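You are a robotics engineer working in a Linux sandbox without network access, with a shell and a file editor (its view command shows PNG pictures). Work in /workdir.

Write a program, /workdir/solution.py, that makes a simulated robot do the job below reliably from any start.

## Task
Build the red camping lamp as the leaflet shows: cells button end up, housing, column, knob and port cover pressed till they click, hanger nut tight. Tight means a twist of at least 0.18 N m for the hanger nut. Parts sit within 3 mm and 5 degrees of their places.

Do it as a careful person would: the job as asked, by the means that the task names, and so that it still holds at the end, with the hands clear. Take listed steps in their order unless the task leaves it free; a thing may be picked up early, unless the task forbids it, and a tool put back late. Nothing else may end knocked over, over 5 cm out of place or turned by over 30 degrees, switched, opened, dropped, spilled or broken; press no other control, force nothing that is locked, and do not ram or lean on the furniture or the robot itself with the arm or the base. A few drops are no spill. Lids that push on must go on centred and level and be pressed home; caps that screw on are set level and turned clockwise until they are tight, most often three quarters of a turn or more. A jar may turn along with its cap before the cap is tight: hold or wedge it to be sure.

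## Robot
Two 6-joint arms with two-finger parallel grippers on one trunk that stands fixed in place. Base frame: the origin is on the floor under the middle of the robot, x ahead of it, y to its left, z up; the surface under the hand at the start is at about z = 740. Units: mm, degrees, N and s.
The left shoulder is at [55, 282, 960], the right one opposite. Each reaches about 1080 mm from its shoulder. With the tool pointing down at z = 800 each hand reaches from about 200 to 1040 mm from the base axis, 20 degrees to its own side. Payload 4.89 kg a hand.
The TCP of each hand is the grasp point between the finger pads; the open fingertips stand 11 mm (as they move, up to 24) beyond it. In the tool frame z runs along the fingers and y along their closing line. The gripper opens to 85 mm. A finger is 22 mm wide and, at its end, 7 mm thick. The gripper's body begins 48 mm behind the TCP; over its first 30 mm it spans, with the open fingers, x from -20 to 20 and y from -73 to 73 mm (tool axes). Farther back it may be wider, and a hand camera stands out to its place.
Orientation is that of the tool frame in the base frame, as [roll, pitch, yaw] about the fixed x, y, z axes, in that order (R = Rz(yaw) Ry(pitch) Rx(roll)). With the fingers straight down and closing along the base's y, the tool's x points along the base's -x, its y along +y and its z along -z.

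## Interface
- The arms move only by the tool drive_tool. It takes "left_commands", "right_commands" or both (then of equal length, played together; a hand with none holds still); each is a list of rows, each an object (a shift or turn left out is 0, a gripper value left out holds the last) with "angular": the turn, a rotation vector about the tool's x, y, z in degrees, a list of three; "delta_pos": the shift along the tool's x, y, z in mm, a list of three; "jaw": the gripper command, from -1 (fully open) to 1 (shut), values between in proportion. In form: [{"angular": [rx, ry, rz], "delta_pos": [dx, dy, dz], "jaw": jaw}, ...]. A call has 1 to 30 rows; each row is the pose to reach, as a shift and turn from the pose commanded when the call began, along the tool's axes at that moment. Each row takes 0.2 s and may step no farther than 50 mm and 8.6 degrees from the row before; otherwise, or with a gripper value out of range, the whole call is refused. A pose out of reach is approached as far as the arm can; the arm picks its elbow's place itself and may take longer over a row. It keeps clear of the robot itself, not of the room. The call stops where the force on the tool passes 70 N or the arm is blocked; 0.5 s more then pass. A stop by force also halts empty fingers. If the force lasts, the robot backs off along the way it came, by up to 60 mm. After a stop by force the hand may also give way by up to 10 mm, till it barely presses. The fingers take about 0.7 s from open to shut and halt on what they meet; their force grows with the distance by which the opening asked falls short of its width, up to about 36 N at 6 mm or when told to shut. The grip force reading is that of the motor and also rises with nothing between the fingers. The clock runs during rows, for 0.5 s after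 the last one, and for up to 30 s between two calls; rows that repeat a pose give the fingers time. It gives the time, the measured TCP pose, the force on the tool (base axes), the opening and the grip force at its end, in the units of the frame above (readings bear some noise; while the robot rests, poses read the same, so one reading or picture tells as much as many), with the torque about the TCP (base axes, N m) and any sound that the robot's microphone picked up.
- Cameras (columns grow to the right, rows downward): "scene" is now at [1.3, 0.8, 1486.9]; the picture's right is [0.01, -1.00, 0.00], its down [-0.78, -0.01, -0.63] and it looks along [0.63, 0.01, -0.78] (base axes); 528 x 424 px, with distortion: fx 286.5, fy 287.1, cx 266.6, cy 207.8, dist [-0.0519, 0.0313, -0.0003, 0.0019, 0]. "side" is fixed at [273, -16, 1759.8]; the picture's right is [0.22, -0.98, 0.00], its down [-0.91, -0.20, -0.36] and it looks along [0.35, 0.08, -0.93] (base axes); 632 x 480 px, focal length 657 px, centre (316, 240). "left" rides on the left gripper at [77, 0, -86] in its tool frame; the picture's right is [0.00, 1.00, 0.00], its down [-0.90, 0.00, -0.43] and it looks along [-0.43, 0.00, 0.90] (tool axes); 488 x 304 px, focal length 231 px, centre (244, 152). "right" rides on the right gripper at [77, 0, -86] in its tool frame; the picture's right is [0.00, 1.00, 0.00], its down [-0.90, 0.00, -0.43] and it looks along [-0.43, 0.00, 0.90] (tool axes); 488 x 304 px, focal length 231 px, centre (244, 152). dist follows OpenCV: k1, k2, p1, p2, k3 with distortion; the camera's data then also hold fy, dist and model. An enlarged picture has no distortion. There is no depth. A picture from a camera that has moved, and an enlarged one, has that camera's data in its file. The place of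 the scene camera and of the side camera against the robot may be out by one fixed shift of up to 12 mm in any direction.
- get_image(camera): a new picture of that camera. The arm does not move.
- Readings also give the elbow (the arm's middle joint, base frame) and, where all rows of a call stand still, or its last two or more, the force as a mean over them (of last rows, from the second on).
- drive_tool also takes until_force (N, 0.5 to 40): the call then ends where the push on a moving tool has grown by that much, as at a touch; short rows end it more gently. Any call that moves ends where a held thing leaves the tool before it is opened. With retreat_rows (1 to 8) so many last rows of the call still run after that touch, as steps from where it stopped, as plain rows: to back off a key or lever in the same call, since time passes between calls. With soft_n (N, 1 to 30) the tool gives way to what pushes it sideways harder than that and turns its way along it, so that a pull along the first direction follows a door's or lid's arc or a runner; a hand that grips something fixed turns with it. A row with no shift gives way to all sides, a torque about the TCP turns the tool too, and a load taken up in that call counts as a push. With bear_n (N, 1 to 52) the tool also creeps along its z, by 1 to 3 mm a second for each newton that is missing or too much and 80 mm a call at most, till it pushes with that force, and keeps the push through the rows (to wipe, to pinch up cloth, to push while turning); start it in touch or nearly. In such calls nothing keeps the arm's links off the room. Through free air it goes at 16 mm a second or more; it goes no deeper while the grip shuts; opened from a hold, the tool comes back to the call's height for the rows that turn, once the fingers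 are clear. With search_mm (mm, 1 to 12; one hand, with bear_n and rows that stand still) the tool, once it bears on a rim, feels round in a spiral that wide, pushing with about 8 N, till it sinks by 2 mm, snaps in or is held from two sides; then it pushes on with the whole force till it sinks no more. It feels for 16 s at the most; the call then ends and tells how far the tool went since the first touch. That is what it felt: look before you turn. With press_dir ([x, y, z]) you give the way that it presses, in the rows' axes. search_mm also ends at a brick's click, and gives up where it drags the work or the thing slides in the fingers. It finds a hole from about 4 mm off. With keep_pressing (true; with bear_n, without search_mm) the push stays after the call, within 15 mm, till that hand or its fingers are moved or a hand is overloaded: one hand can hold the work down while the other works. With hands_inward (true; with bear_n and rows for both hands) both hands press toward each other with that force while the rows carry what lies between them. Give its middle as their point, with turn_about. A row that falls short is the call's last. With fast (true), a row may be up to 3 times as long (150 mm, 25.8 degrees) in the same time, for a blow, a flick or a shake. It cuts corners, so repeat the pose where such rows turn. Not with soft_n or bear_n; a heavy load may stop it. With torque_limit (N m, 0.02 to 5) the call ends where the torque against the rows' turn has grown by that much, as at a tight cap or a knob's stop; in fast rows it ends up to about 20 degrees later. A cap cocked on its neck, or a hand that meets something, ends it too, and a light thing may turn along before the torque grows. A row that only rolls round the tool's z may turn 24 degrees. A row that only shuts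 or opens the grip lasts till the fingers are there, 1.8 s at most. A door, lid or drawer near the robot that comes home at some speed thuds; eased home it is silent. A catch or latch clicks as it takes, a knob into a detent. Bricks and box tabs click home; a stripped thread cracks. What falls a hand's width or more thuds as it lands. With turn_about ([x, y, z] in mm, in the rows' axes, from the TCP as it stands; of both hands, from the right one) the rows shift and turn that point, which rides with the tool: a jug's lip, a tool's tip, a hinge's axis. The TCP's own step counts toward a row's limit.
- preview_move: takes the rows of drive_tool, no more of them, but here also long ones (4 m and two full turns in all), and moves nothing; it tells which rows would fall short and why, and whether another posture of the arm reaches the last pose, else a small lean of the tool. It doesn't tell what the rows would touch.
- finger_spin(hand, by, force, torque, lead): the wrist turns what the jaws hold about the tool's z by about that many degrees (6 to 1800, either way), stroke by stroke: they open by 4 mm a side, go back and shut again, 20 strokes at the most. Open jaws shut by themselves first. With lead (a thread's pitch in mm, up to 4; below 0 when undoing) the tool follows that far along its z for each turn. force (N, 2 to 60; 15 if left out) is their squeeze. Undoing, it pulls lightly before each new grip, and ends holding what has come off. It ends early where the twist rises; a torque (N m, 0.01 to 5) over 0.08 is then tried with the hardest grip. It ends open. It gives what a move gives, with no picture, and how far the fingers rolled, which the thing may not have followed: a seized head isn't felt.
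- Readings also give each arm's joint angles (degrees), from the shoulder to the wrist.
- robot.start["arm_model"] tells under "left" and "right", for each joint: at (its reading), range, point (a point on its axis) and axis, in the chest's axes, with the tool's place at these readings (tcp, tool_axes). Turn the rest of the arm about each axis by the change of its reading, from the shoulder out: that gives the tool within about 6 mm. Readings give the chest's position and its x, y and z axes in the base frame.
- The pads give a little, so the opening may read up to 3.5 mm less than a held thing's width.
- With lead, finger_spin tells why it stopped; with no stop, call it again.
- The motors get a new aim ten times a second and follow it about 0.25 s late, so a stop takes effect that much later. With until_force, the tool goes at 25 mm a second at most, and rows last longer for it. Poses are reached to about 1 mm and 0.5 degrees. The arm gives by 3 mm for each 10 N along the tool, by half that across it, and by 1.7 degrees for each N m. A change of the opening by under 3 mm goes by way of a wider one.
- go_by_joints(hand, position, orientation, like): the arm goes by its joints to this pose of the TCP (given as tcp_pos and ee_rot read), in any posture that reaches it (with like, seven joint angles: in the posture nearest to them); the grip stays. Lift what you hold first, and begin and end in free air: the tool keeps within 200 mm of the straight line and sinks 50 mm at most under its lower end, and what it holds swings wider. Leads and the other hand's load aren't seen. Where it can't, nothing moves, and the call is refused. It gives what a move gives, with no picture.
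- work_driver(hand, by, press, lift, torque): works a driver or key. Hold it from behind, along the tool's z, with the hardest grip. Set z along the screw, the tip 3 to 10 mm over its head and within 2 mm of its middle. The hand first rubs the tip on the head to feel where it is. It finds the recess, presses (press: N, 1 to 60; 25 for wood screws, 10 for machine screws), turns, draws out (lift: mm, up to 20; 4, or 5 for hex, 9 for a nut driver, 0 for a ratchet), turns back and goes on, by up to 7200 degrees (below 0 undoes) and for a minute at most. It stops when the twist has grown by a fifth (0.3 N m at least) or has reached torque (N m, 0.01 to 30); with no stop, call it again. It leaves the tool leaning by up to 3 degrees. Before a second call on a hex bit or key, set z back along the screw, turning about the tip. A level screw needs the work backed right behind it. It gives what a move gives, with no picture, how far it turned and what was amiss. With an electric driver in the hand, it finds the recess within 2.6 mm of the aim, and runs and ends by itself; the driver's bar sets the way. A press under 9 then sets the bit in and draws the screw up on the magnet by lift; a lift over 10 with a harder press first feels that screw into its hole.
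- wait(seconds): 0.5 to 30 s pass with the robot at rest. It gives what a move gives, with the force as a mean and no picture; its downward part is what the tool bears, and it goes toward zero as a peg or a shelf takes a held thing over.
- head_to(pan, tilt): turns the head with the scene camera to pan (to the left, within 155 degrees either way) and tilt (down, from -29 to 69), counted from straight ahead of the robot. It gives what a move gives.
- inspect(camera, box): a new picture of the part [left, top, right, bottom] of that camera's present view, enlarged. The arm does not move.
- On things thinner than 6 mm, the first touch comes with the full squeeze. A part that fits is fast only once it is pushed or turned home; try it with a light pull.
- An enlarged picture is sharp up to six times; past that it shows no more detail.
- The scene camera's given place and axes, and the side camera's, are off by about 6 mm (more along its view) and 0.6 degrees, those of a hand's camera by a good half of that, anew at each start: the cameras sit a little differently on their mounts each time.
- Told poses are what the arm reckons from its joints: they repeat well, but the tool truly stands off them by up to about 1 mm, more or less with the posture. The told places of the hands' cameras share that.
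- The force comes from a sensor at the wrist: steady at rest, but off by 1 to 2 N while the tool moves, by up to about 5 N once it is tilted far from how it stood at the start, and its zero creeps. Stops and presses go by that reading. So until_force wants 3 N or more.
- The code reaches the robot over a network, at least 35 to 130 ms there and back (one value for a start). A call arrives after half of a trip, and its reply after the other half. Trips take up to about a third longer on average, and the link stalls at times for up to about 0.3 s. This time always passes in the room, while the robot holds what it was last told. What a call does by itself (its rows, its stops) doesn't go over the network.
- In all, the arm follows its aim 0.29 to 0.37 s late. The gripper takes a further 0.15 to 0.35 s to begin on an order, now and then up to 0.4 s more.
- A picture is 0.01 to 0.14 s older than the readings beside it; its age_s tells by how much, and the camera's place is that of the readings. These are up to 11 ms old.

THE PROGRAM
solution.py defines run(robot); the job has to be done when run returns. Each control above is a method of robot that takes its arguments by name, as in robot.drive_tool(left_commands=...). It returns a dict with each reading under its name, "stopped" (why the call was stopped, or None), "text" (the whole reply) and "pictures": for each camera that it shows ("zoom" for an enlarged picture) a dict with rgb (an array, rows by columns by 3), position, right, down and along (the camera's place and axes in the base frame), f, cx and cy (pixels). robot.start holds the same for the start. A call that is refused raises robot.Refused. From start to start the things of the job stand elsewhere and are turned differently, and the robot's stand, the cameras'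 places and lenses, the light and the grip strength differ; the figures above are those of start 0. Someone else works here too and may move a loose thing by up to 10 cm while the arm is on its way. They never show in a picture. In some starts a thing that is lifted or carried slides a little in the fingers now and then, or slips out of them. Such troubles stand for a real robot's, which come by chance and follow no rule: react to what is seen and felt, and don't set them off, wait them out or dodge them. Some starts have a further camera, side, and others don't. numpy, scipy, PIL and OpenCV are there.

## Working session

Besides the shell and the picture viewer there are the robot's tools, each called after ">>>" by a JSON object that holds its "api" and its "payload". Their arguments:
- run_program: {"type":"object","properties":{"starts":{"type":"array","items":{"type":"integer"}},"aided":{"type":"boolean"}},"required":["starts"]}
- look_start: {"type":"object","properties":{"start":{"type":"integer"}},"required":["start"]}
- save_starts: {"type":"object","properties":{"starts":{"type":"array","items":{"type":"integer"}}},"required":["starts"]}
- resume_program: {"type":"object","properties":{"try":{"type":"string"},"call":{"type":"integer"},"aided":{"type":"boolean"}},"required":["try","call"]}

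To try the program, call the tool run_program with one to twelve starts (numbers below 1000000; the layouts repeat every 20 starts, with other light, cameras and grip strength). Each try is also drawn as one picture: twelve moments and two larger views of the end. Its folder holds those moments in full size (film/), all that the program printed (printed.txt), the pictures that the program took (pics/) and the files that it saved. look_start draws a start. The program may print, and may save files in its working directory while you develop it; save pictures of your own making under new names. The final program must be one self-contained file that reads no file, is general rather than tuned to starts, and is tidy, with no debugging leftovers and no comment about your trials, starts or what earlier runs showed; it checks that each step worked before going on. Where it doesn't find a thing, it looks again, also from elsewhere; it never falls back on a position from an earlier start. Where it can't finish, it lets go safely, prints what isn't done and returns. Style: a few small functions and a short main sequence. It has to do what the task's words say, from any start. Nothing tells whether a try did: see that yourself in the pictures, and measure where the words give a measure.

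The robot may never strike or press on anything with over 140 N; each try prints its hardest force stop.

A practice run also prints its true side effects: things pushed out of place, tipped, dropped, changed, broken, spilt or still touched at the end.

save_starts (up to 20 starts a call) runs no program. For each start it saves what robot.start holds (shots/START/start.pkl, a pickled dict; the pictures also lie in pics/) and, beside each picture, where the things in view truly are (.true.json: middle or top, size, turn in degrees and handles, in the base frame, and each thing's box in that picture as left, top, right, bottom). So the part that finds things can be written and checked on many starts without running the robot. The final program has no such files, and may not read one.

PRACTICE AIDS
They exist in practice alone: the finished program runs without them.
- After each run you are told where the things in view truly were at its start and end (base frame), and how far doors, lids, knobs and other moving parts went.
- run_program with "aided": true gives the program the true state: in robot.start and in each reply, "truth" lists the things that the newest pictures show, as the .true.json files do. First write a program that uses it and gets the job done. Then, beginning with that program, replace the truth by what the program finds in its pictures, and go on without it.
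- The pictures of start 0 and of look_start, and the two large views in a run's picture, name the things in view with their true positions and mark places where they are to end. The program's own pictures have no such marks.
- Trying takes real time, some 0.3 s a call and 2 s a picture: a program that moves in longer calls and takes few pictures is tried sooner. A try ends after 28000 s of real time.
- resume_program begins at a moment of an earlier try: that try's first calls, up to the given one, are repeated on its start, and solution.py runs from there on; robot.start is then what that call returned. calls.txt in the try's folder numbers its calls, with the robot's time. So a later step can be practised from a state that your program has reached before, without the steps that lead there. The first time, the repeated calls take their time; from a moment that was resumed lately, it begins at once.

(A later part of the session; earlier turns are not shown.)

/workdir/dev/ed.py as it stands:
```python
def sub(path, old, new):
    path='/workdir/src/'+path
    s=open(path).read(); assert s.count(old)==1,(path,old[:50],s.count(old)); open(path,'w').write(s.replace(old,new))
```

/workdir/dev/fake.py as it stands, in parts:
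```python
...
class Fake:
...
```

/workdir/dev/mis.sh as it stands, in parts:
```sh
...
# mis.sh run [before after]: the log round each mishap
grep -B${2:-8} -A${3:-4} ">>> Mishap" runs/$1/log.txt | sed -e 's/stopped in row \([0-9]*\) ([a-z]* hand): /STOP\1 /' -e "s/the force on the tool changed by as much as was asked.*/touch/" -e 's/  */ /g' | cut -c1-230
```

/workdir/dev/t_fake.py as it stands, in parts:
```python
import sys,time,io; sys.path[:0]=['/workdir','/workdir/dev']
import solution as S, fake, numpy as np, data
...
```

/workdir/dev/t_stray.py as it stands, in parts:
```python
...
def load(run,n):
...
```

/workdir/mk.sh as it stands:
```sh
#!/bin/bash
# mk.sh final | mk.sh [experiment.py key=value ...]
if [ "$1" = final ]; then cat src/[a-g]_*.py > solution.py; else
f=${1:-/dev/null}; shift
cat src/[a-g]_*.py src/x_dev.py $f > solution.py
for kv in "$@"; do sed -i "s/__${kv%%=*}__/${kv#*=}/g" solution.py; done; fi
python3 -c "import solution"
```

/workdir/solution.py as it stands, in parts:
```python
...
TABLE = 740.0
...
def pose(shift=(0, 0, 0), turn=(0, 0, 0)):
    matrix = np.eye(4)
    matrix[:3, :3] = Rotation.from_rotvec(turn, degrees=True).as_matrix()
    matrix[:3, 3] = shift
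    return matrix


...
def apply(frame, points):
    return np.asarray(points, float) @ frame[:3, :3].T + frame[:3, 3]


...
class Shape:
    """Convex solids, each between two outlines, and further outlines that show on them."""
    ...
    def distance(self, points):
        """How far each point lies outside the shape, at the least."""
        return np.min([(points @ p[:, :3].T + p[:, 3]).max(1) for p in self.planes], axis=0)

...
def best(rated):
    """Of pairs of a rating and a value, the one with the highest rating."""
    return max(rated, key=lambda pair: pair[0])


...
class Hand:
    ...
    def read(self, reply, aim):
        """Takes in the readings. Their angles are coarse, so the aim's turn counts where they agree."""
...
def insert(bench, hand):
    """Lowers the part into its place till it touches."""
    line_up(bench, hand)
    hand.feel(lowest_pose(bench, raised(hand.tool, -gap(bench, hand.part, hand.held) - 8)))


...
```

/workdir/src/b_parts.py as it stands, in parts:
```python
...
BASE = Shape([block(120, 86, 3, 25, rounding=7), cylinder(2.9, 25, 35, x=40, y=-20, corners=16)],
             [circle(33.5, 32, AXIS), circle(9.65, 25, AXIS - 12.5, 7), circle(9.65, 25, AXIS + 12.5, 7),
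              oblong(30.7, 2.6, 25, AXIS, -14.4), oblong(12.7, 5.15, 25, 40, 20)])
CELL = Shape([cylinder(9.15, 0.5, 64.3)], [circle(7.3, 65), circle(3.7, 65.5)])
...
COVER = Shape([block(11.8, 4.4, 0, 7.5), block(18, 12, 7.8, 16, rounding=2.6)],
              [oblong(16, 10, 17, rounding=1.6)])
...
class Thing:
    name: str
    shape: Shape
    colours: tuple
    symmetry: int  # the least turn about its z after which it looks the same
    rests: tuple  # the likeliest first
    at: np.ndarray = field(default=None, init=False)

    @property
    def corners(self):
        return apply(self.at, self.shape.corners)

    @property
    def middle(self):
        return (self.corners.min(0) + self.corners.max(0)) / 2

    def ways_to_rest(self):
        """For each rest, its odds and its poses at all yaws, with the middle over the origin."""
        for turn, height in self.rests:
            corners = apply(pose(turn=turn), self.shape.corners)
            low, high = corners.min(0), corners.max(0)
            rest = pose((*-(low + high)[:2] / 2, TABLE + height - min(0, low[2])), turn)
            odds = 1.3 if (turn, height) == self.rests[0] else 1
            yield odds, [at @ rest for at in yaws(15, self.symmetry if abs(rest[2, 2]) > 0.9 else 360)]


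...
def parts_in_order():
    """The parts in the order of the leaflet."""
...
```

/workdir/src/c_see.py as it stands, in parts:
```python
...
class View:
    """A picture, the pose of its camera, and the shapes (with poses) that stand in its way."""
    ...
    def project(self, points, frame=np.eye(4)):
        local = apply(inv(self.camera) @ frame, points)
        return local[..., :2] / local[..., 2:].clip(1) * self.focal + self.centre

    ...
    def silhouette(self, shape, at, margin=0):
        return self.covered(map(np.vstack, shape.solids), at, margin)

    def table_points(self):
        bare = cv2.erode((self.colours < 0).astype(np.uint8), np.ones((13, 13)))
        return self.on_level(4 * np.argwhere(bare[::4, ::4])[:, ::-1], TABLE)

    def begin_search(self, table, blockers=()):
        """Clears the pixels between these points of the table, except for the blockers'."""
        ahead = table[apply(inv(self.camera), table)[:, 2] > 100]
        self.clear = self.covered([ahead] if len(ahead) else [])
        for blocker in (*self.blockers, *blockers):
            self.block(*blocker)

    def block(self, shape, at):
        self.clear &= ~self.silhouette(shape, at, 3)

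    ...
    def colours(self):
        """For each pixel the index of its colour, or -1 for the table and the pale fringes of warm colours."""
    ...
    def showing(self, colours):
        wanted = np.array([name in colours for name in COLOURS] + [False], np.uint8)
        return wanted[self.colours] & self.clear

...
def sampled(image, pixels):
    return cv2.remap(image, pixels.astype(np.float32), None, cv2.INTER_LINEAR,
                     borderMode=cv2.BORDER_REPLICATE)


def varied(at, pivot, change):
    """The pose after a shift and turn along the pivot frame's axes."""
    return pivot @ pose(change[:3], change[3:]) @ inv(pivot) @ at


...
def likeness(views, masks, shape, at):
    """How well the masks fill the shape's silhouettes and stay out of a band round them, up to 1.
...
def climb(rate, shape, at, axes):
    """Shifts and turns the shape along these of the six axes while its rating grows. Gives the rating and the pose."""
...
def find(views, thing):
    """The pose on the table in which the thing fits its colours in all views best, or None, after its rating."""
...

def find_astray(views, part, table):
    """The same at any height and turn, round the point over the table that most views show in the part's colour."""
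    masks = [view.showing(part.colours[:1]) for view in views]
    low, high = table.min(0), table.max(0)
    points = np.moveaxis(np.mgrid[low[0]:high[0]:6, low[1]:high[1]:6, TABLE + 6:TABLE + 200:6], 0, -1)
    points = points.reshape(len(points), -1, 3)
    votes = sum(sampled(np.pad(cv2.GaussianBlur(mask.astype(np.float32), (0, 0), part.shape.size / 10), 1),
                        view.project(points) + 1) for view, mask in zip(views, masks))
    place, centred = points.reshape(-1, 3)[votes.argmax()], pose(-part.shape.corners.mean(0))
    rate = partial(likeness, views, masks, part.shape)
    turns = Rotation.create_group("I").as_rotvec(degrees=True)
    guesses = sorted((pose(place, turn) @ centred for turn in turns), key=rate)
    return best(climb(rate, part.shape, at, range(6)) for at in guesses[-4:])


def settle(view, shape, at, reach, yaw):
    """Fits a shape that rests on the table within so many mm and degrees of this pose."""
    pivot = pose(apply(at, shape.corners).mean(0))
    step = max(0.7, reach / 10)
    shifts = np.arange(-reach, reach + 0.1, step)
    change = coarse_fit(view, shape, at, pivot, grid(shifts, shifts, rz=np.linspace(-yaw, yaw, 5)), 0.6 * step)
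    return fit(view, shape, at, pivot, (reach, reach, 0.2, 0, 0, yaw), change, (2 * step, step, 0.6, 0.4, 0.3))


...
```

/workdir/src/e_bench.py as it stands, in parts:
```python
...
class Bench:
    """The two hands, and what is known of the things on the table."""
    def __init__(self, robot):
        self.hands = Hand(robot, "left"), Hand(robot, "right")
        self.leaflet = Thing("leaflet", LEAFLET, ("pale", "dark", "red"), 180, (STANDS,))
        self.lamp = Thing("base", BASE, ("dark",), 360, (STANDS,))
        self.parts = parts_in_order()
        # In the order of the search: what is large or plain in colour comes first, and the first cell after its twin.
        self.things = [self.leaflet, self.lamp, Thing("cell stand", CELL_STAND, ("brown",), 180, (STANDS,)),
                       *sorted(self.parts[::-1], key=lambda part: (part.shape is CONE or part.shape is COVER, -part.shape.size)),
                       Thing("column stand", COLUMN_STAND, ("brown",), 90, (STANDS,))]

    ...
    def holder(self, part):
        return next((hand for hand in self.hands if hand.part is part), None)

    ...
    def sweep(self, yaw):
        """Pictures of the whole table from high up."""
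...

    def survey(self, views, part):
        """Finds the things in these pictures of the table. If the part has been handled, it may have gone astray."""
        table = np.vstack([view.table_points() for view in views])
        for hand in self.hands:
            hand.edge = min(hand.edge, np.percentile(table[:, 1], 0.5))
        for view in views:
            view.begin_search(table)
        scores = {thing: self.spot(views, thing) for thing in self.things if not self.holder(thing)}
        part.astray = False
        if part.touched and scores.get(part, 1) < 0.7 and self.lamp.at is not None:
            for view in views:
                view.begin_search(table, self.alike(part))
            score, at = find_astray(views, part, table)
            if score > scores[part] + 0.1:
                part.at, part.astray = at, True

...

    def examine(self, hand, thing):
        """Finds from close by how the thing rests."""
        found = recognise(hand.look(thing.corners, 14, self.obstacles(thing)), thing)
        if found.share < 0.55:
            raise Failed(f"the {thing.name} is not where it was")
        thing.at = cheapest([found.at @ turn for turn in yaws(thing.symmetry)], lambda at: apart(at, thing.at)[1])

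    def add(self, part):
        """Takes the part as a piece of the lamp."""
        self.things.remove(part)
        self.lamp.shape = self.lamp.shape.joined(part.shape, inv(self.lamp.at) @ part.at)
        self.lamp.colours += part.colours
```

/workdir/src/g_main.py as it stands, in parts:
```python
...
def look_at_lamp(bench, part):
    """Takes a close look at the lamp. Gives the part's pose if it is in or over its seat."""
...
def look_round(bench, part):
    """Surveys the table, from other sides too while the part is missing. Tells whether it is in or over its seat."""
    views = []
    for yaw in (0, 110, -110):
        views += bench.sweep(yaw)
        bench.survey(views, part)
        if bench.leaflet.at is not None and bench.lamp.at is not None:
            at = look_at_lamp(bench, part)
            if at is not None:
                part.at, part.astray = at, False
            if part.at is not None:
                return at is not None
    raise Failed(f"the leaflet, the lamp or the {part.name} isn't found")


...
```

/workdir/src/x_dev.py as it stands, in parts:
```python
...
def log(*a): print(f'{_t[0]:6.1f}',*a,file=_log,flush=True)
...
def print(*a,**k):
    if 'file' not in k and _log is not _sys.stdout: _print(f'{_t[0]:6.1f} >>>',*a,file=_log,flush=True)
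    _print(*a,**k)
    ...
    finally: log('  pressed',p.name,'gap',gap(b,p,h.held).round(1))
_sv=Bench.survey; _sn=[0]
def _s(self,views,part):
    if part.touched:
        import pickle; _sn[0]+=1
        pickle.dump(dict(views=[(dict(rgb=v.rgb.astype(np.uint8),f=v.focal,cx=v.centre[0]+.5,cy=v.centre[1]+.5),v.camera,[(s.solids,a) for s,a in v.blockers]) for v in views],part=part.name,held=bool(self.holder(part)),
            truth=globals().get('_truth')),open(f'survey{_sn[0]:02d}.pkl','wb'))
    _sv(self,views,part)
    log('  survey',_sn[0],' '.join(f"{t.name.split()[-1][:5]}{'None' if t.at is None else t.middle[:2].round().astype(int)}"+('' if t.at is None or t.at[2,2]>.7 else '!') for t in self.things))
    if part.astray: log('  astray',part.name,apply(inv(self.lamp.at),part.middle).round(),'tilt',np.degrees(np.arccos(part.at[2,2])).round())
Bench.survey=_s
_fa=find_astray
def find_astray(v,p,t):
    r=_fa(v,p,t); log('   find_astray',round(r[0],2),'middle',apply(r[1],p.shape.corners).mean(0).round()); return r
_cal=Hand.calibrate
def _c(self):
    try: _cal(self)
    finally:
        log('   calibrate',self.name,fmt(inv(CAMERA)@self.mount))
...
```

View /workdir/pics/a.png

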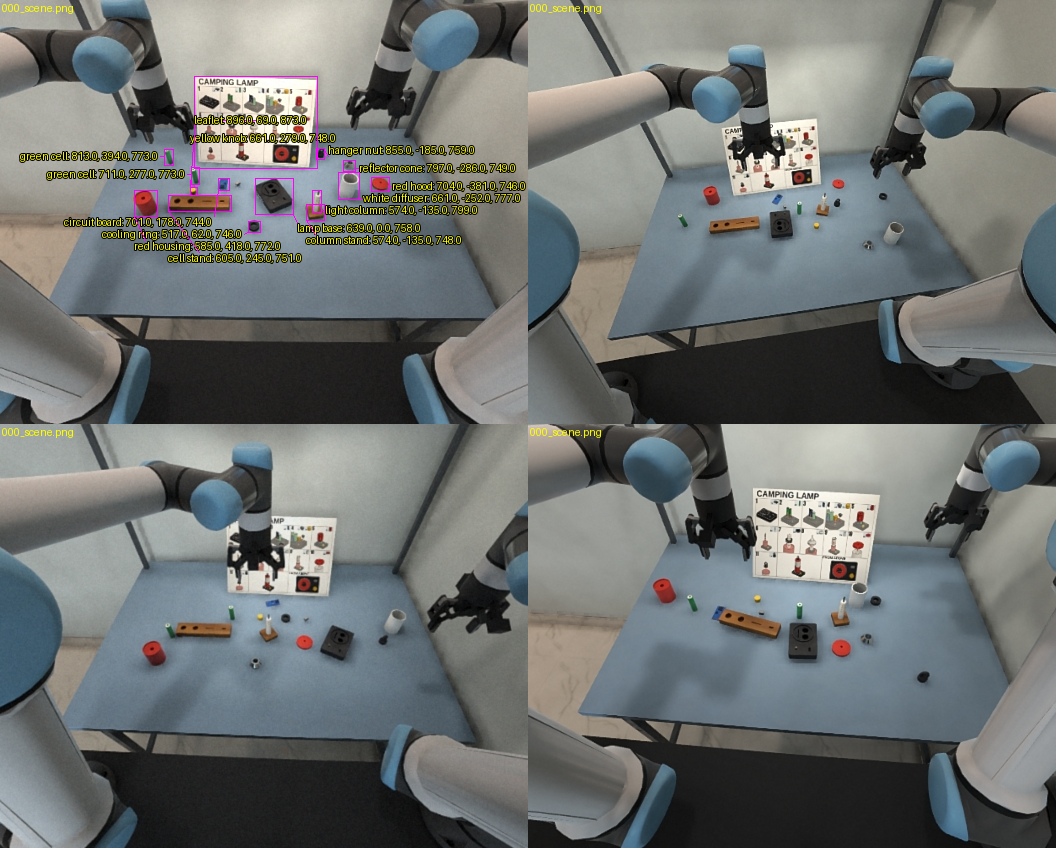

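```bash
cd /workdir; cat dev/ed.py; python3 - <<'E'
import pickle
for a in ('027_start26/survey02','027_start27/survey01','027_start27/survey04'):
    d=pickle.load(open(f'runs/{a}.pkl','rb')); print(d['part'],d['truth'])
E
grep -h "DROP\|Mishap\| survey \|astray" runs/027_start26/log.txt | cut -c1-200 | head -60
```

```text
def sub(path, old, new):
    path='/workdir/src/'+path
    s=open(path).read(); assert s.count(old)==1,(path,old[:50],s.count(old)); open(path,'w').write(s.replace(old,new))
second cell {(640.0, -38.0, 781.0): {'name': 'green cell', 'centre': [640.0, -38.0, 781.0], 'size': [18.0, 18.0, 66.0], 'yaw': 146.0, 'tilt': 79, 'foot_top_z': [762.0, 799.0]}, (667.0, -5.0, 779.0): {'name': 'green cell', 'centre': [667.0, -5.0, 779.0], 'size': [18.0, 18.0, 66.0], 'yaw': 36.0, 'tilt': 1, 'foot_top_z': [746.0, 812.0]}}
first cell {(567.0, -40.0, 778.0): {'name': 'green cell', 'centre': [567.0, -40.0, 778.0], 'size': [18.0, 18.0, 66.0], 'yaw': 151.0, 'tilt': 84, 'foot_top_z': [762.0, 794.0]}, (640.0, -129.0, 773.0): {'name': 'green cell', 'centre': [640.0, -129.0, 773.0], 'size': [18.0, 18.0, 66.0], 'yaw': 89.0, 'tilt': 0, 'foot_top_z': [740.0, 806.0]}}
port cover {(604.0, -29.0, 774.0): {'name': 'port cover', 'centre': [604.0, -29.0, 774.0], 'size': [18.0, 12.0, 17.0], 'yaw': -1.0, 'tilt': 0, 'foot_top_z': [766.0, 783.0]}}
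  36.6   survey 0 leafl[934 -36] base[659 -35] stand[655 195] colum[ 665 -170] diffu[769 -60] housi[851 351] cell[735 245] cell[685  62] hood[ 783 -196] board[780 119]! nut[ 758 -415] ring[ 616 -287] 
  76.2 >>> DROP first cell from 136 off 21 [([-281.0, 72.0, 33.0], 'tilt', 0, 'foot', 0), ([-209.0, 118.0, 9.0], 'tilt', 90, 'foot', -4)]
  76.2 >>> Mishap: dropped.
 112.2   survey 1 leafl[933 -36] base[659 -36] stand[655 196] colum[ 665 -170] diffu[769 -59] housi[851 351] cell[735 246] cell[779 173]! hood[ 783 -196] board[787  86]! nut[ 758 -416] ring[ 616 -288]
 215.1 >>> DROP second cell from 135 off 4 [([2.0, -20.0, 40.0], 'tilt', 79, 'foot', 22), ([-31.0, 7.0, 38.0], 'tilt', 1, 'foot', 6)]
 215.1 >>> Mishap: dropped.
 253.3    find_astray 0.38 middle [667.  -5. 770.]
 253.3   survey 2 leafl[935 -36] base[659 -35] stand[655 196] colum[ 665 -170] diffu[769 -59] housi[852 351] cell[667  -5]! hood[ 783 -196] board[787  86]! nut[ 757 -416] ring[ 616 -288] knob[577  60]
 253.3   astray second cell [30. -7. 30.] tilt 161.0
 295.8 >>> Mishap: the second cell slipped out.
 327.1   survey 3 leafl[934 -36] base[659 -35] stand[655 195] colum[ 665 -170] diffu[769 -59] housi[851 350] cell[482 111]! hood[ 783 -197] board[787  86]! nut[ 758 -416] ring[ 616 -288] knob[578  60]
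 368.8 >>> Mishap: the second cell slipped out.
 401.0   survey 4 leafl[934 -36] base[659 -35] stand[655 195] colum[ 665 -170] diffu[769 -60] housi[851 350] cell[482  69]! hood[ 783 -196] board[787  86]! nut[ 757 -415] ring[ 616 -288] knob[578  60]
 502.1 >>> Mishap: stopped in row 11 (left hand): the held thing left the tool; the commanded pose is now the measured one.
 509.9 >>> Mishap: the board slipped out.
 540.8   survey 5 leafl[934 -36] base[660 -36] stand[655 196] colum[ 665 -170] diffu[769 -60] housi[851 350] hood[ 783 -196] board[567 284]! nut[ 758 -416] ring[ 616 -287] knob[576  84] cone[ 882 -328
 602.2 >>> DROP board from 136 off 27 [([-102.0, 6.0, 3.0], 'tilt', 84, 'foot', -4)]
 602.2 >>> Mishap: dropped.
 640.8   survey 6 leafl[934 -36] base[660 -36] stand[655 195] colum[ 665 -170] diffu[769 -59] housi[852 350] hood[ 783 -196] board[665  65]! nut[ 757 -416] ring[ 616 -287] knob[576  83] cone[ 881 -327
 759.1 >>> Mishap: the board didn't go home.
 791.9   survey 7 leafl[934 -36] base[665 -39] stand[655 195] colum[ 665 -170] diffu[769 -59] housi[853 351] hood[ 783 -196] board[ 520 -140]! nut[ 758 -416] ring[ 616 -288] knob[575  83] cone[ 882 -3
 895.5 >>> Mishap: the board didn't go home.
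 930.0   survey 8 leafl[935 -35] base[677 -44] stand[655 196] colum[ 665 -170] diffu[769 -60] housi[852 352] hood[ 783 -196] board[460  90]! nut[ 758 -416] ring[ 616 -288] knob[576  84] cone[ 881 -328
1019.9 >>> Mishap: the board slipped out.
1052.3    find_astray 0.43 middle [672. -29. 789.]
1052.3   survey 9 leafl[934 -36] base[685 -42] stand[655 195] colum[ 666 -170] diffu[769 -60] housi[851 351] hood[ 782 -196] board[679 -24]! nut[ 757 -416] ring[ 616 -287] knob[575  83] cone[ 883 -327
1052.3   astray board [19.  2. 47.] tilt 77.0
1065.5 >>> Mishap: no hand can get at the board.
1101.1    find_astray 0.45 middle [672. -31. 788.]
1101.1   survey 10 leafl[934 -36] base[684 -42] stand[655 195] colum[ 665 -170] diffu[769 -59] housi[851 350] hood[ 783 -196] board[679 -25]! nut[ 757 -415] ring[ 616 -288] knob[575  83] cone[ 882 -32
1101.1   astray board [17.  2. 47.] tilt 79.0
1115.5 >>> Mishap: no hand can get at the board.
```

```bash
cd /workdir; awk '$1>640 && $1<800' runs/027_start26/log.txt | sed -e 's/stopped in row \([0-9]*\) ([a-z]* hand): /STOP\1 /' -e "s/the force on the tool changed by as much as was asked.*/touch/" -e 's/  */ /g' | cut -c1-260; ls runs/027_start26/*.jpg | sed 's/.*\///' | tr '\n' ' '
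```

```text
 640.8 survey 6 leafl[934 -36] base[660 -36] stand[655 195] colum[ 665 -170] diffu[769 -59] housi[852 350] hood[ 783 -196] board[665 65]! nut[ 757 -416] ring[ 616 -287] knob[576 83] cone[ 881 -327] cover[731 14] stand[ 664 -171]
 657.2 recognise base [660.18 -36.05 740.35] [ 0. 0. -90.3] off [ 0.3 -0. 0.3] 0.65 266
 657.2 fit find_on_lamp change [-0.27 0.12 0.17] [0.7 0.1 1.8] share 0.22 -251
 657.2 plan board left set_down w 14.0 d 3.6 lean 10 cost 5.0 at [665. 65. 746.]
 667.6 l move {} [649.3 58.3 854.3] err [1.5 0.2 0.5] roll -39 F [0.4 0.1 0.6] Mz 0.0 w 23.2 
 667.6 recognise board [693.71 75.53 740.91] [-54.6 -79. 87.7] off [2.4 0.5 0. ] 0.88 326
 672.8 l move {'until_force': 4} [650. 59.3 771.8] err [-0. 0.3 0.2] roll -38 F [0.3 0. 0.9] Mz 0.0 w 23.2 
 674.2 l set_opening {} [650. 59.3 771.9] roll -38 F [0.2 0.1 0.4] Mz 0.0 w 14.0 
 680.6 fit check_hold change [0.17 0.11 0.41] [-0.3 -0.5 -0.1] share 0.91 191
 680.6 fit check_hold change [ 0.33 -0.03 0.19] [-0.4 -0.7 -0.2] share 0.93 201
 683.0 l move {'until_force': 4} [ 506.3 -128.5 771.6] err [ 0.5 -0.5 35.1] roll -1 F [0.5 0.1 1.6] Mz 0.01 w 14.0 STOP9 touch
 684.4 l set_opening {} [ 506.3 -128.5 771.6] roll -1 F [0.6 0. 0.4] Mz 0.01 w 22.7 
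 685.5 plan board right hand_over w 30.0 d 4.0 lean 0 cost 2.0 at [ 521. -140. 746.]
 695.0 r move {} [ 520.9 -141.3 852.8] err [-1.9 0.6 -0.3] roll 56 F [ 0.3 0.1 -0.4] Mz 0.0 w 38.9 
 695.0 recognise board [ 541.97 -157.55 740.87] [-78. -37. 41.1] off [-0.5 0.4 -0.3] 0.93 376
 700.5 r move {'until_force': 4} [ 522.1 -141.7 764.5] err [-0.4 -0.1 0.3] roll 56 F [ 0.3 0.2 -0.4] Mz 0.0 w 38.9 
 701.9 r set_opening {} [ 522.1 -141.7 764.4] roll 56 F [ 0.4 0.5 -0.3] Mz 0.01 w 30.0 
 709.4 fit check_hold change [-1.24 -0.67 0.8 ] [-1.3 1.2 -0.6] share 0.91 416
 709.4 fit check_hold change [-1.26 -0.7 0.79] [-1.6 1.1 -0.9] share 0.93 441
 714.0 l move {} [ 555. 36.3 1115.4] err [-1.5 -0.2 1. ] roll -47 F [0.2 0. 0.4] Mz -0.04 w 42.1 
 714.0 fit hand_over change [-0.15 0.42 -0.38] [-0.5 -0.3 -0.6] share 0.7 266
 717.4 l move {'until_force': 4} [ 534. 14.5 1081.6] err [-0.2 -0.5 0. ] roll -49 F [0.4 0.2 0.5] Mz -0.03 w 42.1 
 719.4 l set_opening {} [ 534. 14.6 1081.6] roll -49 F [-0.1 0.6 0.8] Mz -0.03 w 30.0 
 720.7 r set_opening {} [ 508.1 -11.7 1068.2] roll 164 F [ 0.6 0.8 -0.9] Mz -0.05 w 44.0 
 733.9 fit check_lamp change [-0.07 0.03 0.29] [ 0. -0. -0.] share 0.62 247
 735.4 fit check_hold change [ 0.02 -0.09 0.28] [0.1 0.1 0.1] share 0.8 379
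 735.4 fit check_hold change [ 0. -0.09 0.33] [0.1 0.1 0.1] share 0.8 380
 735.4 fit check_lamp change [ 0. 0. -0.] [-0. -0. -0.] share 0.79 345
 736.9 l move {} [644.8 -18.7 849.5] err [ 2.2 -0.8 11.1] roll -26 F [ 1.7 1.3 22.9] Mz 0.01 w 30.0 
 738.1 l move {} [639.9 -18.1 831.7] err [-2.7 -0.2 -2.7] roll -26 F [-5.4 0.2 19. ] Mz -0.12 w 30.0 
 739.2 l move {} [640.4 -18.2 831.5] err [-2.2 -0.3 0.1] roll -26 F [-11.2 1.7 19.6] Mz -0.15 w 30.0 
 739.2 lined up board gap 18.6 err [-3.26 0.33] hold [-3.4 0.05 62.49] [ 127.1 -127.3 -0.1] lamp [660.41 -36.03 740.88] [ 0. 0. -90.2]
 740.3 l move {'until_force': 4} [640.8 -18. 831.5] err [ 0.4 0.2 26.6] roll -26 F [-4. -0.5 3.2] Mz -0.07 w 30.0 STOP2 touch
 742.2 l press {'bear_n': 10} [641.2 -17.8 831. ] roll -26 F [-6.4 -0.4 9.5] Mz -0.13 w 30.0 
 759.1 l press {'bear_n': 10, 'search_mm': 3} [641.4 -17.6 826. ] roll -22 F [-4.9 1.5 10. ] Mz -0.13 w 30.0 the left tool went since the first touch: [0.1, 0.0, -5.0]
 759.1 pressed board gap 13.1
 759.1 >>> Mishap: the board didn't go home.
 763.1 l move {} [ 471.1 385.2 1035.7] err [ 1.1 0.2 -4.3] roll 14 F [ 0.5 -0.3 -0.1] Mz -0.02 w 30.0 
 787.4 r move {} [ 760. -130.1 1038.4] err [ 0. -0.1 -1.6] roll 12 F [ 0.1 0.2 -0.3] Mz -0.01 w 85.3 
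 791.9 survey 7 leafl[934 -36] base[665 -39] stand[655 195] colum[ 665 -170] diffu[769 -59] housi[853 351] hood[ 783 -196] board[ 520 -140]! nut[ 758 -416] ring[ 616 -288] knob[575 83] cone[ 882 -327] cover[731 14] stand[ 664 -170]
v001_rec_base.jpg v002_rec_cell.jpg v003_drop_cell.jpg v004_rec_base.jpg v005_find_on_lamp.jpg v006_rec_cell.jpg v007_rec_cell.jpg v008_check_hold.jpg v009_check_hold.jpg v010_hand_over.jpg v011_check_lamp.jpg v012_check_hold.jpg v013_check_hold.jpg v014_check_lamp.jpg v015_mount.jpg v016_rec_cell.jpg v017_drop_cell.jpg v018_rec_base.jpg v019_find_on_lamp.jpg v020_rec_base.jpg v021_find_on_lamp.jpg v022_rec_cell.jpg v023_rec_base.jpg v024_find_on_lamp.jpg v025_rec_cell.jpg v026_rec_cell.jpg v027_check_hold.jpg v028_check_hold.jpg v029_hand_over.jpg v030_check_lamp.jpg v031_check_hold.jpg v032_check_hold.jpg v033_check_lamp.jpg v034_mount.jpg v035_rec_board.jpg v036_check_hold.jpg v037_check_hold.jpg v038_rec_base.jpg v039_find_on_lamp.jpg v040_rec_board.jpg v041_check_hold.jpg v042_check_hold.jpg v043_hand_over.jpg v044_drop_board.jpg v045_rec_base.jpg v046_find_on_lamp.jpg v047_rec_board.jpg v048_check_hold.jpg v049_check_hold.jpg v050_rec_board.jpg v051_check_hold.jpg v052_check_hold.jpg v053_hand_over.jpg v054_check_lamp.jpg v055_check_hold.jpg v056_check_hold.jpg v057_check_lamp.jpg v058_rec_base.jpg v059_check_hold.jpg v060_check_hold.jpg v061_check_hold.jpg v062_check_hold.jpg v063_rec_board.jpg v064_rec_board.jpg v065_check_hold.jpg v066_check_hold.jpg v067_hand_over.jpg v068_check_lamp.jpg v069_check_hold.jpg v070_check_hold.jpg v071_check_lamp.jpg v072_rec_base.jpg v073_check_hold.jpg v074_check_hold.jpg v075_check_hold.jpg v076_check_hold.jpg v077_rec_board.jpg v078_rec_board.jpg v079_check_hold.jpg v080_check_hold.jpg v081_hand_over.jpg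 v082_check_lamp.jpg v083_check_hold.jpg v084_check_hold.jpg v085_check_lamp.jpg v086_rec_base.jpg v087_find_on_lamp.jpg v088_rec_base.jpg v089_find_on_lamp.jpg 
```

```bash
cd /workdir; cat > /tmp/p.py <<'E'
import sys; sys.path.insert(0,'/workdir/dev')
from ed import sub
s=open('/workdir/src/e_bench.py').read()
a=s.index('    def survey(self'); b=s.index('    def examine(self')
new='''    def survey(self, views):
        """Finds the things in these pictures of the table, except in its far corners, where posts stand."""
        table = np.vstack([view.table_points() for view in views])
        right, left = np.percentile(table[:, 1], (0.5, 99.5))
        outward = table[:, 0] + np.abs(table[:, 1] - (left + right) / 2)
        self.table = table[outward < outward.max() - 120]
        for hand in self.hands:
            hand.edge = min(hand.edge, right)
        for view in views:
            view.begin_search(self.table)
        for thing in self.things:
            if not self.holder(thing):
                thing.rating, thing.at = find(views, thing)
                for view in views if thing.at is not None else ():
                    view.block(thing.shape, thing.at)

    def trace(self, views, part):
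        """Seeks a part that has fallen on or against something."""
        pieces = [(BASE, self.lamp.at, ("dark",))] + [(piece.shape, self.lamp.at @ pose(piece.seat), piece.colours)
                                                      for piece in self.parts if piece not in self.things]
        loose = [(thing.shape, thing.at, thing.colours) for thing in self.things if thing not in (part, self.lamp)]
        alike = [(shape, at) for shape, at, colours in pieces + loose
                 if at is not None and (part.colours[0] in colours or shape is CELL and part.shape is COVER)]
        for view in views:
            view.begin_search(self.table, alike)
        rating, at = find_astray(views, part, self.table, self.lamp)
        if rating > part.rating + 0.1:
            part.at, part.astray = at, True

'''
open('/workdir/src/e_bench.py','w').write(s[:a]+new+s[b:])
sub('e_bench.py','''        self.parts = parts_in_order()
''','''        self.parts, self.table = parts_in_order(), None
''')
sub('e_bench.py','found.share < 0.55:','found.share < (0.4 if thing is self.lamp else 0.55):')
sub('b_parts.py','''    at: np.ndarray = field(default=None, init=False)
''','''    at: np.ndarray = field(default=None, init=False)
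    rating: float = field(default=0.0, init=False)  # how well it showed there in the last survey
''')
sub('g_main.py','''        views += bench.sweep(yaw)
        bench.survey(views, part)
        if bench.leaflet.at is not None and bench.lamp.at is not None:
            at = look_at_lamp(bench, part)
            if at is not None:
                part.at, part.astray = at, False
            if part.at is not None:
''','''        views += bench.sweep(yaw)
        bench.survey(views)
        if bench.leaflet.at is not None and bench.lamp.at is not None:
            at, part.astray = look_at_lamp(bench, part), False
            if at is not None:
                part.at = at
            elif part.touched and part.rating < 0.7 and not bench.holder(part):
                bench.trace(views, part)
            if part.at is not None:
''')
s=open('/workdir/src/x_dev.py').read()
a=s.index('_sv=Bench.survey'); b=s.index('_cal=Hand.calibrate')
new='''_sv=Bench.survey; _sn=[0]
def _s(self,views):
    _sv(self,views)
    log('  survey',' '.join(f"{t.name.split()[-1][:5]}{'None' if t.at is None else t.middle[:2].round().astype(int)}"+('' if t.at is None or t.at[2,2]>.7 else '!')+(f'({t.rating:.2f})' if t.rating<.55 else '') for t in self.things))
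Bench.survey=_s
_tr=Bench.trace
def _t2(self,views,part):
    import pickle; _sn[0]+=1
    pickle.dump(dict(views=[(dict(rgb=v.rgb.astype(np.uint8),f=v.focal,cx=v.centre[0]+.5,cy=v.centre[1]+.5),v.camera,[(s.solids,a) for s,a in v.blockers]) for v in views],part=part.name,
        things={t.name:(t.at,t.rating) for t in self.things},truth=globals().get('_truth')),open(f'survey{_sn[0]:02d}.pkl','wb'))
    _tr(self,views,part)
    log('  trace',_sn[0],'table rating',round(part.rating,2),part.astray and ('astray',part.name,apply(inv(self.lamp.at),part.middle).round(),'tilt',np.degrees(np.arccos(part.at[2,2])).round()))
Bench.trace=_t2
_fa=find_astray
def find_astray(v,p,*a):
    r=_fa(v,p,*a); log('   find_astray',round(r[0],2),'middle',apply(r[1],p.shape.corners).mean(0).round()); return r
'''
open('/workdir/src/x_dev.py','w').write(s[:a]+new+s[b:])
s=open('/workdir/src/c_see.py').read()
a=s.index('def find_astray'); b=s.index('def settle')
new='''def find_astray(views, part, table, lamp):
    """The same at any height and turn outside the lamp, round the point that most views show in the part's colour."""
    def rate(at):
        inside = -lamp.shape.distance(apply(inv(lamp.at) @ at, part.shape.corners[::3])).min()
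        return likeness(views, masks, part.shape, at) - max(0, inside - 2) / 50

    masks = [cv2.morphologyEx(view.showing(part.colours[:1]), cv2.MORPH_OPEN, np.ones((3, 3))) for view in views]
    low, high = table.min(0), table.max(0)
    points = np.moveaxis(np.mgrid[low[0]:high[0]:6, low[1]:high[1]:6, TABLE + 6:TABLE + 200:6], 0, -1)
    points = points.reshape(len(points), -1, 3)
    votes = sum(sampled(np.pad(cv2.GaussianBlur(mask - np.float32(0.1) * view.clear, (0, 0), part.shape.size / 10), 1),
                        view.project(points) + 1) for view, mask in zip(views, masks))
    place, centred = points.reshape(-1, 3)[votes.argmax()], pose(-part.shape.corners.mean(0))
    turns = Rotation.create_group("I").as_rotvec(degrees=True)
    guesses = sorted((pose(place, turn) @ centred for turn in turns), key=rate)
    return best(climb(rate, part.shape, at, range(6)) for at in guesses[-4:])


'''
open('/workdir/src/c_see.py','w').write(s[:a]+new+s[b:])
E
python3 /tmp/p.py; ./mk.sh final
cat > dev/t_stray.py <<'E'
import sys,pickle,re,time,glob,os; sys.path[:0]=['/workdir','/workdir/dev']
import solution as S, numpy as np, cv2, fake
np.set_printoptions(suppress=True,linewidth=200)
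def nums(s): return [float(x) for x in re.findall(r'-?\d+\.?\d*(?:e[-+]?\d+)?',s)]
def load(run,n):
    f=f'/workdir/runs/{run}/survey{n:02d}.pkl'; d=pickle.load(open(f,'rb'))
    views=[S.View(p,c,[(S.Shape(so),a) for so,a in bl]) for p,c,bl in d['views']]
    b=S.Bench(fake.Fake(0))
    if 'things' in d: lamp=d['things']['base'][0]
    else:
        L=open(f'/workdir/runs/{run}/log.txt').read().split('\n')
        i=[k for k,l in enumerate(L) if f' survey {n} ' in l][-1]
        c=[l for l in L[i:] if 'recognise base' in l]+[l for l in L[:i] if 'recognise base' in l][::-1]
        v=nums(c[0][7:]); lamp=S.pose(v[:3],v[3:6])
    b.lamp.at=lamp
    for p in b.parts:
        if p.name==d['part']: break
        p.at=lamp@S.pose(p.seat); b.add(p)
    p.touched=True
    if 'things' not in d:
        b.survey(views); b.lamp.at=lamp; d['things']={t.name:(t.at,t.rating) for t in b.things}; pickle.dump(d,open(f,'wb'))
    things=b.things; b.things=[]; b.survey(views); b.things=things
    for t in things: t.at,t.rating=d['things'][t.name]
    tr=[t for t in (d['truth'] or {}).values()]
    tr=[t for t in tr if not(t['name']=='green cell' and t['tilt']<3 and t['foot_top_z'][0]<748)] or tr
    return b,p,views,lamp,tr[0] if tr else None
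def show(views,masks,shape,at,name,centre):
    ims=[]
    for v,m in zip(views,masks):
        u=v.project(centre).round().astype(int)
        if not(20<u[0]<468 and 20<u[1]<284): continue
        im=v.rgb.astype(np.uint8).copy(); im2=(im*.5).astype(np.uint8); im2[v.clear==0]//=4; im2[m>0]=(255,0,255)
        for c in cv2.findContours(v.silhouette(shape,at),cv2.RETR_EXTERNAL,cv2.CHAIN_APPROX_NONE)[0]: im2[c[:,0,1],c[:,0,0]]=(0,255,0)
        ims.append(np.hstack([cv2.resize(cv2.getRectSubPix(x,(110,110),tuple(map(float,u))),None,fx=1.3,fy=1.3) for x in(im,im2)]))
    ims=(ims+[ims[0]*0]*4)[:4]
    cv2.imwrite(name,np.hstack(ims)[...,::-1])
if __name__=='__main__':
  fa=S.find_astray; got=[]
  def spy(*a): got.append(fa(*a)); return got[-1]
  S.find_astray=spy
  for k,a in enumerate(sys.argv[1:]):
    run,n=a.split(':'); b,p,views,lamp,tr=load(run,int(n))
    t0=time.time(); b.trace(views,p); s,at=got[-1]; p.at=at; Li=S.inv(lamp)
    print(a,p.name,'table',round(p.rating,2),'astray',round(s,2),S.apply(Li,p.middle).round(),'tilt',np.degrees(np.arccos(at[2,2])).round(),
      tr and f"| truth {S.apply(Li,tr['centre']).round()} tilt {tr['tilt']} err {S.norm(p.middle-tr['centre']):.1f}",'cpu',round(time.time()-t0,1))
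    show(views,[v.showing(p.colours[:1]) for v in views],p.shape,at,f'/tmp/st{k}.png',tr['centre'] if tr else p.middle)
E
python3 dev/t_stray.py 027_start26:2 027_start27:1 027_start27:2 027_start27:4; grep -h "DROP\|Mishap\|astray" runs/027_start27/log.txt | cut -c1-160
```

```text
027_start26:2 second cell table 0.2 astray 0.61 [  3. -21.  42.] tilt 79.0 | truth [  2. -20.  40.] tilt 79 err 1.8 cpu 1.5
027_start27:1 first cell table 0.2 astray 0.51 [-17.  -6.  23.] tilt 140.0 | truth [-15.   4.  38.] tilt 84 err 18.0 cpu 1.1
027_start27:2 second cell table 0.2 astray 0.53 [-10.  -1.  57.] tilt 180.0 | truth [-9. -2. 59.] tilt 0 err 2.5 cpu 1.2
027_start27:4 port cover table 0.22 astray 0.37 [-65. -18.   2.] tilt 77.0 | truth [22. 15. 34.] tilt 0 err 98.6 cpu 1.0
  76.8 >>> DROP first cell from 135 off 1 [([-15.0, 4.0, 38.0], 'tilt', 84, 'foot', 22), ([59.0, -84.0, 33.0], 'tilt', 0, 'foot', 0)]
  76.8 >>> Mishap: dropped.
 113.3    find_astray 0.52 middle [566. -49. 763.]
 113.3   astray first cell [-14.  -6.  23.] tilt 136.0
 224.5 >>> DROP second cell from 136 off 9 [([-30.0, 7.0, 39.0], 'tilt', 0, 'foot', 6), ([-9.0, -1.0, 59.0], 'tilt', 0, 'foot', 26)]
 224.5 >>> Mishap: dropped.
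 264.2    find_astray 0.47 middle [570. -46. 792.]
 264.2   astray second cell [-10.  -2.  52.] tilt 7.0
 375.8 >>> DROP board from 137 off 8 [([-10.0, -117.0, 3.0], 'tilt', 84, 'foot', -4)]
 375.8 >>> Mishap: dropped.
 517.0 >>> DROP port cover from 136 off 18 [([22.0, 15.0, 34.0], 'tilt', 0, 'foot', 26)]
 517.0 >>> Mishap: dropped.
 556.6    find_astray 0.36 middle [516. -59. 740.]
 580.4 >>> Mishap: stopped in row 16 (left hand): the force on the tool passed its limit at 70 N (the readings are from after the stop); the commanded pose is n
 613.0    find_astray 0.56 middle [551. -37. 810.]
 637.0 >>> Mishap: stopped in row 16 (left hand): the force on the tool passed its limit at 70 N (the readings are from after the stop); the commanded pose is n
 669.4    find_astray 0.56 middle [576. -36. 812.]
 693.4 >>> Mishap: stopped in row 16 (left hand): the force on the tool passed its limit at 70 N (the readings are from after the stop); the commanded pose is n
 725.8    find_astray 0.56 middle [551. -36. 809.]
 749.1 >>> Mishap: stopped in row 17 (left hand): the force on the tool passed its limit at 70 N (the readings are from after the stop); the commanded pose is n
 781.7    find_astray 0.63 middle [603. -28. 782.]
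 806.1 >>> Mishap: stopped in row 16 (left hand): the force on the tool passed its limit at 70 N (the readings are from after the stop); the commanded pose is n
 839.3    find_astray 0.64 middle [603. -29. 780.]
 863.9 >>> Mishap: stopped in row 16 (left hand): the force on the tool passed its limit at 70 N (the readings are from after the stop); the commanded pose is n
 896.2    find_astray 0.57 middle [551. -36. 810.]
 919.5 >>> Mishap: stopped in row 16 (left hand): the force on the tool passed its limit at 70 N (the readings are from after the stop); the commanded pose is n
```

```bash
cd /workdir; cat > /tmp/p.py <<'E'
s=open('/workdir/src/c_see.py').read()
a=s.index('def find_astray'); b=s.index('def settle')
new='''def hot_spots(views, masks, table, blur):
    """The points over the table on which the masks of the most views agree."""
    low, high = table.min(0), table.max(0)
    points = np.moveaxis(np.mgrid[low[0]:high[0]:6, low[1]:high[1]:6, TABLE + 6:TABLE + 200:6], 0, -1)
    votes = sum(sampled(np.pad(cv2.GaussianBlur(mask - np.float32(0.1) * view.clear, (0, 0), blur), 1),
                        view.project(points.reshape(len(points), -1, 3)) + 1) for view, mask in zip(views, masks))
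    return points.reshape(-1, 3)[votes.ravel().argsort()[-500:]]


def find_astray(views, part, table, lamp):
    """The rating and the pose, at any height and turn outside the lamp, in which the part fits its colour best."""
    def rated(at):
        inside = -lamp.shape.distance(apply(inv(lamp.at) @ at, shape.corners[::3])).min()
        return likeness(views, masks, shape, at) - max(0, inside - 2) / 50, at

    shape, chance, middle = part.shape, np.random.default_rng(0), pose(part.shape.corners.mean(0))
    masks = [cv2.morphologyEx(view.showing(part.colours[:1]), cv2.MORPH_OPEN, np.ones((3, 3))) for view in views]
    guesses = [rated(pose(spot, chance.uniform(-180, 180, 3)) @ inv(middle))
               for spot in hot_spots(views, masks, table, shape.size / 10)]
    for step in np.geomspace(0.2, 0.01, 14):
        guesses = sorted(guesses, key=lambda guess: guess[0])[-round(3 + 100 * step):]
        changes = chance.normal(0, step, (len(guesses), 8, 6)) * np.repeat([shape.size, 200], 3)
        guesses = [best([guess] + [rated(varied(guess[1], guess[1] @ middle, change)) for change in tries])
                   for guess, tries in zip(guesses, changes)]
    return best(guesses)


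'''
open('/workdir/src/c_see.py','w').write(s[:a]+new+s[b:])
E
python3 /tmp/p.py; ./mk.sh final;  python3 dev/t_stray.py 027_start26:2 027_start27:1 027_start27:2 027_start27:4 027_start27:5 027_start27:6 027_start27:7 027_start26:9
```

```text
027_start26:2 second cell table 0.2 astray 0.61 [  2. -21.  45.] tilt 111.0 | truth [  2. -20.  40.] tilt 79 err 4.4 cpu 2.6
027_start27:1 first cell table 0.2 astray 0.69 [-18.   2.  41.] tilt 83.0 | truth [-15.   4.  38.] tilt 84 err 4.5 cpu 2.1
027_start27:2 second cell table 0.2 astray 0.53 [-9. -1. 56.] tilt 178.0 | truth [-9. -2. 59.] tilt 0 err 2.7 cpu 2.0
027_start27:4 port cover table 0.22 astray 0.59 [21. 15. 42.] tilt 160.0 | truth [22. 15. 34.] tilt 0 err 8.4 cpu 2.3
027_start27:5 port cover table 0.2 astray 0.59 [20. 15. 40.] tilt 28.0 | truth [22. 15. 34.] tilt 0 err 6.1 cpu 2.5
027_start27:6 port cover table 0.3 astray 0.62 [21. 15. 37.] tilt 20.0 | truth [22. 15. 34.] tilt 0 err 3.4 cpu 2.4
027_start27:7 port cover table 0.23 astray 0.63 [21. 15. 38.] tilt 19.0 | truth [22. 15. 34.] tilt 0 err 3.9 cpu 2.4
027_start26:9 board table 0.2 astray 0.42 [-19.  -3.  50.] tilt 88.0 | truth [-109.    4.    4.] tilt 84 err 101.6 cpu 2.9
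```

```bash
cd /workdir; python3 - <<'E'
import sys; sys.path.insert(0,'/workdir/dev')
from ed import sub
sub('c_see.py','''[cv2.morphologyEx(view.showing(part.colours[:1]), cv2.MORPH_OPEN, np.ones((3, 3))) for view in views]''','''[cv2.erode(view.showing(part.colours[:1]), np.ones((3, 3))) for view in views]''')
E
./mk.sh final;  python3 dev/t_stray.py 027_start26:2 027_start27:1 027_start27:2 027_start27:4 027_start27:5 027_start27:6 027_start27:7 027_start26:9; python3 mont.py 1 1 /tmp/st[0-7].png
```

```text
027_start26:2 second cell table 0.2 astray 0.68 [  4. -22.  43.] tilt 100.0 | truth [  2. -20.  40.] tilt 79 err 3.6 cpu 2.4
027_start27:1 first cell table 0.2 astray 0.8 [-16.   3.  38.] tilt 93.0 | truth [-15.   4.  38.] tilt 84 err 1.4 cpu 1.9
027_start27:2 second cell table 0.2 astray 0.43 [-10.  -2.  56.] tilt 178.0 | truth [-9. -2. 59.] tilt 0 err 3.2 cpu 1.8
027_start27:4 port cover table 0.22 astray 0.45 [22. 12. 39.] tilt 81.0 | truth [22. 15. 34.] tilt 0 err 6.2 cpu 2.2
027_start27:5 port cover table 0.2 astray 0.46 [22. 13. 39.] tilt 109.0 | truth [22. 15. 34.] tilt 0 err 5.5 cpu 2.2
027_start27:6 port cover table 0.3 astray 0.47 [22. 14. 38.] tilt 108.0 | truth [22. 15. 34.] tilt 0 err 4.5 cpu 2.2
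027_start27:7 port cover table 0.23 astray 0.46 [20. 14. 41.] tilt 57.0 | truth [22. 15. 34.] tilt 0 err 7.0 cpu 2.2
027_start26:9 board table 0.2 astray 0.19 [-19.  -2.  54.] tilt 75.0 | truth [-109.    4.    4.] tilt 84 err 102.9 cpu 2.3
```

View /workdir/pics/a.png

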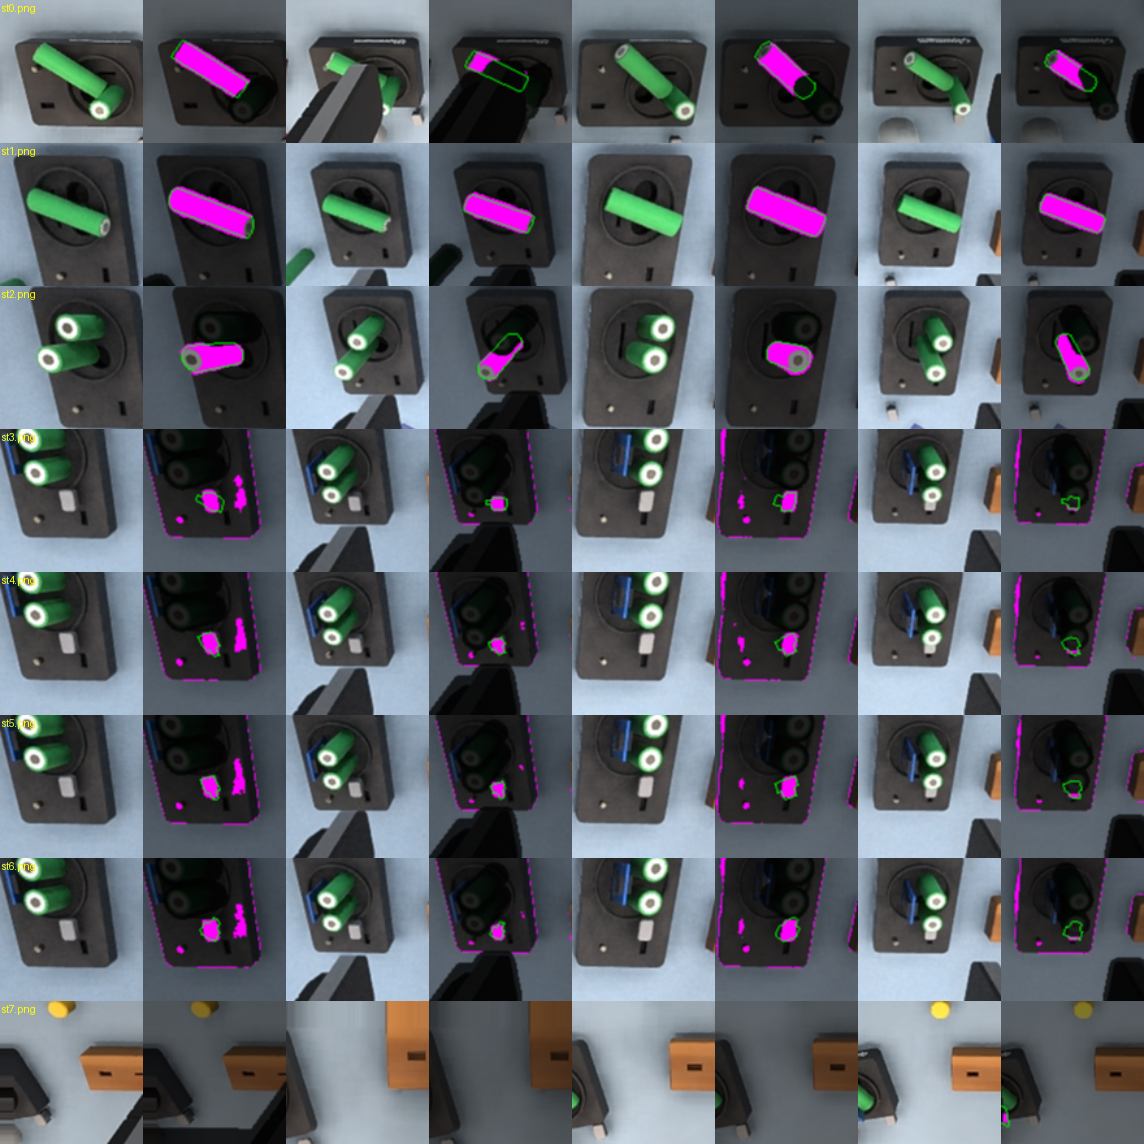

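```bash
cd /workdir; python3 - <<'E'
import sys; sys.path.insert(0,'/workdir/dev')
from ed import sub
sub('c_see.py','''[cv2.erode(view.showing(part.colours[:1]), np.ones((3, 3))) for view in views]''','''[cv2.morphologyEx(view.showing(part.colours[:1]), cv2.MORPH_OPEN, np.ones((3, 3))) for view in views]''')
E
./mk.sh; cat dev/allfake.sh; ./dev/allfake.sh 2>&1 | tail -5; ./mk.sh dev/e8.py MOD=1 OFF=0
```

```text
(python3 dev/t_fake.py 20 21 22 23 24 25 26 27 28 29 > /tmp/f1.txt 2>&1 &  python3 dev/t_fake.py 30 31 32 33 34 35 36 37 38 39 > /tmp/f2.txt 2>&1; wait); cat /tmp/f1.txt /tmp/f2.txt | grep -v -E "built|^$|^calls" | sed 's/ at \[.*//; s/^ *[0-9.]* *plan//' | cut -c1-110 | tr '\n' '|' | sed 's/|==/\n/g; s/  */ /g'
bash: line 164: ./dev/allfake.sh: Permission denied
```

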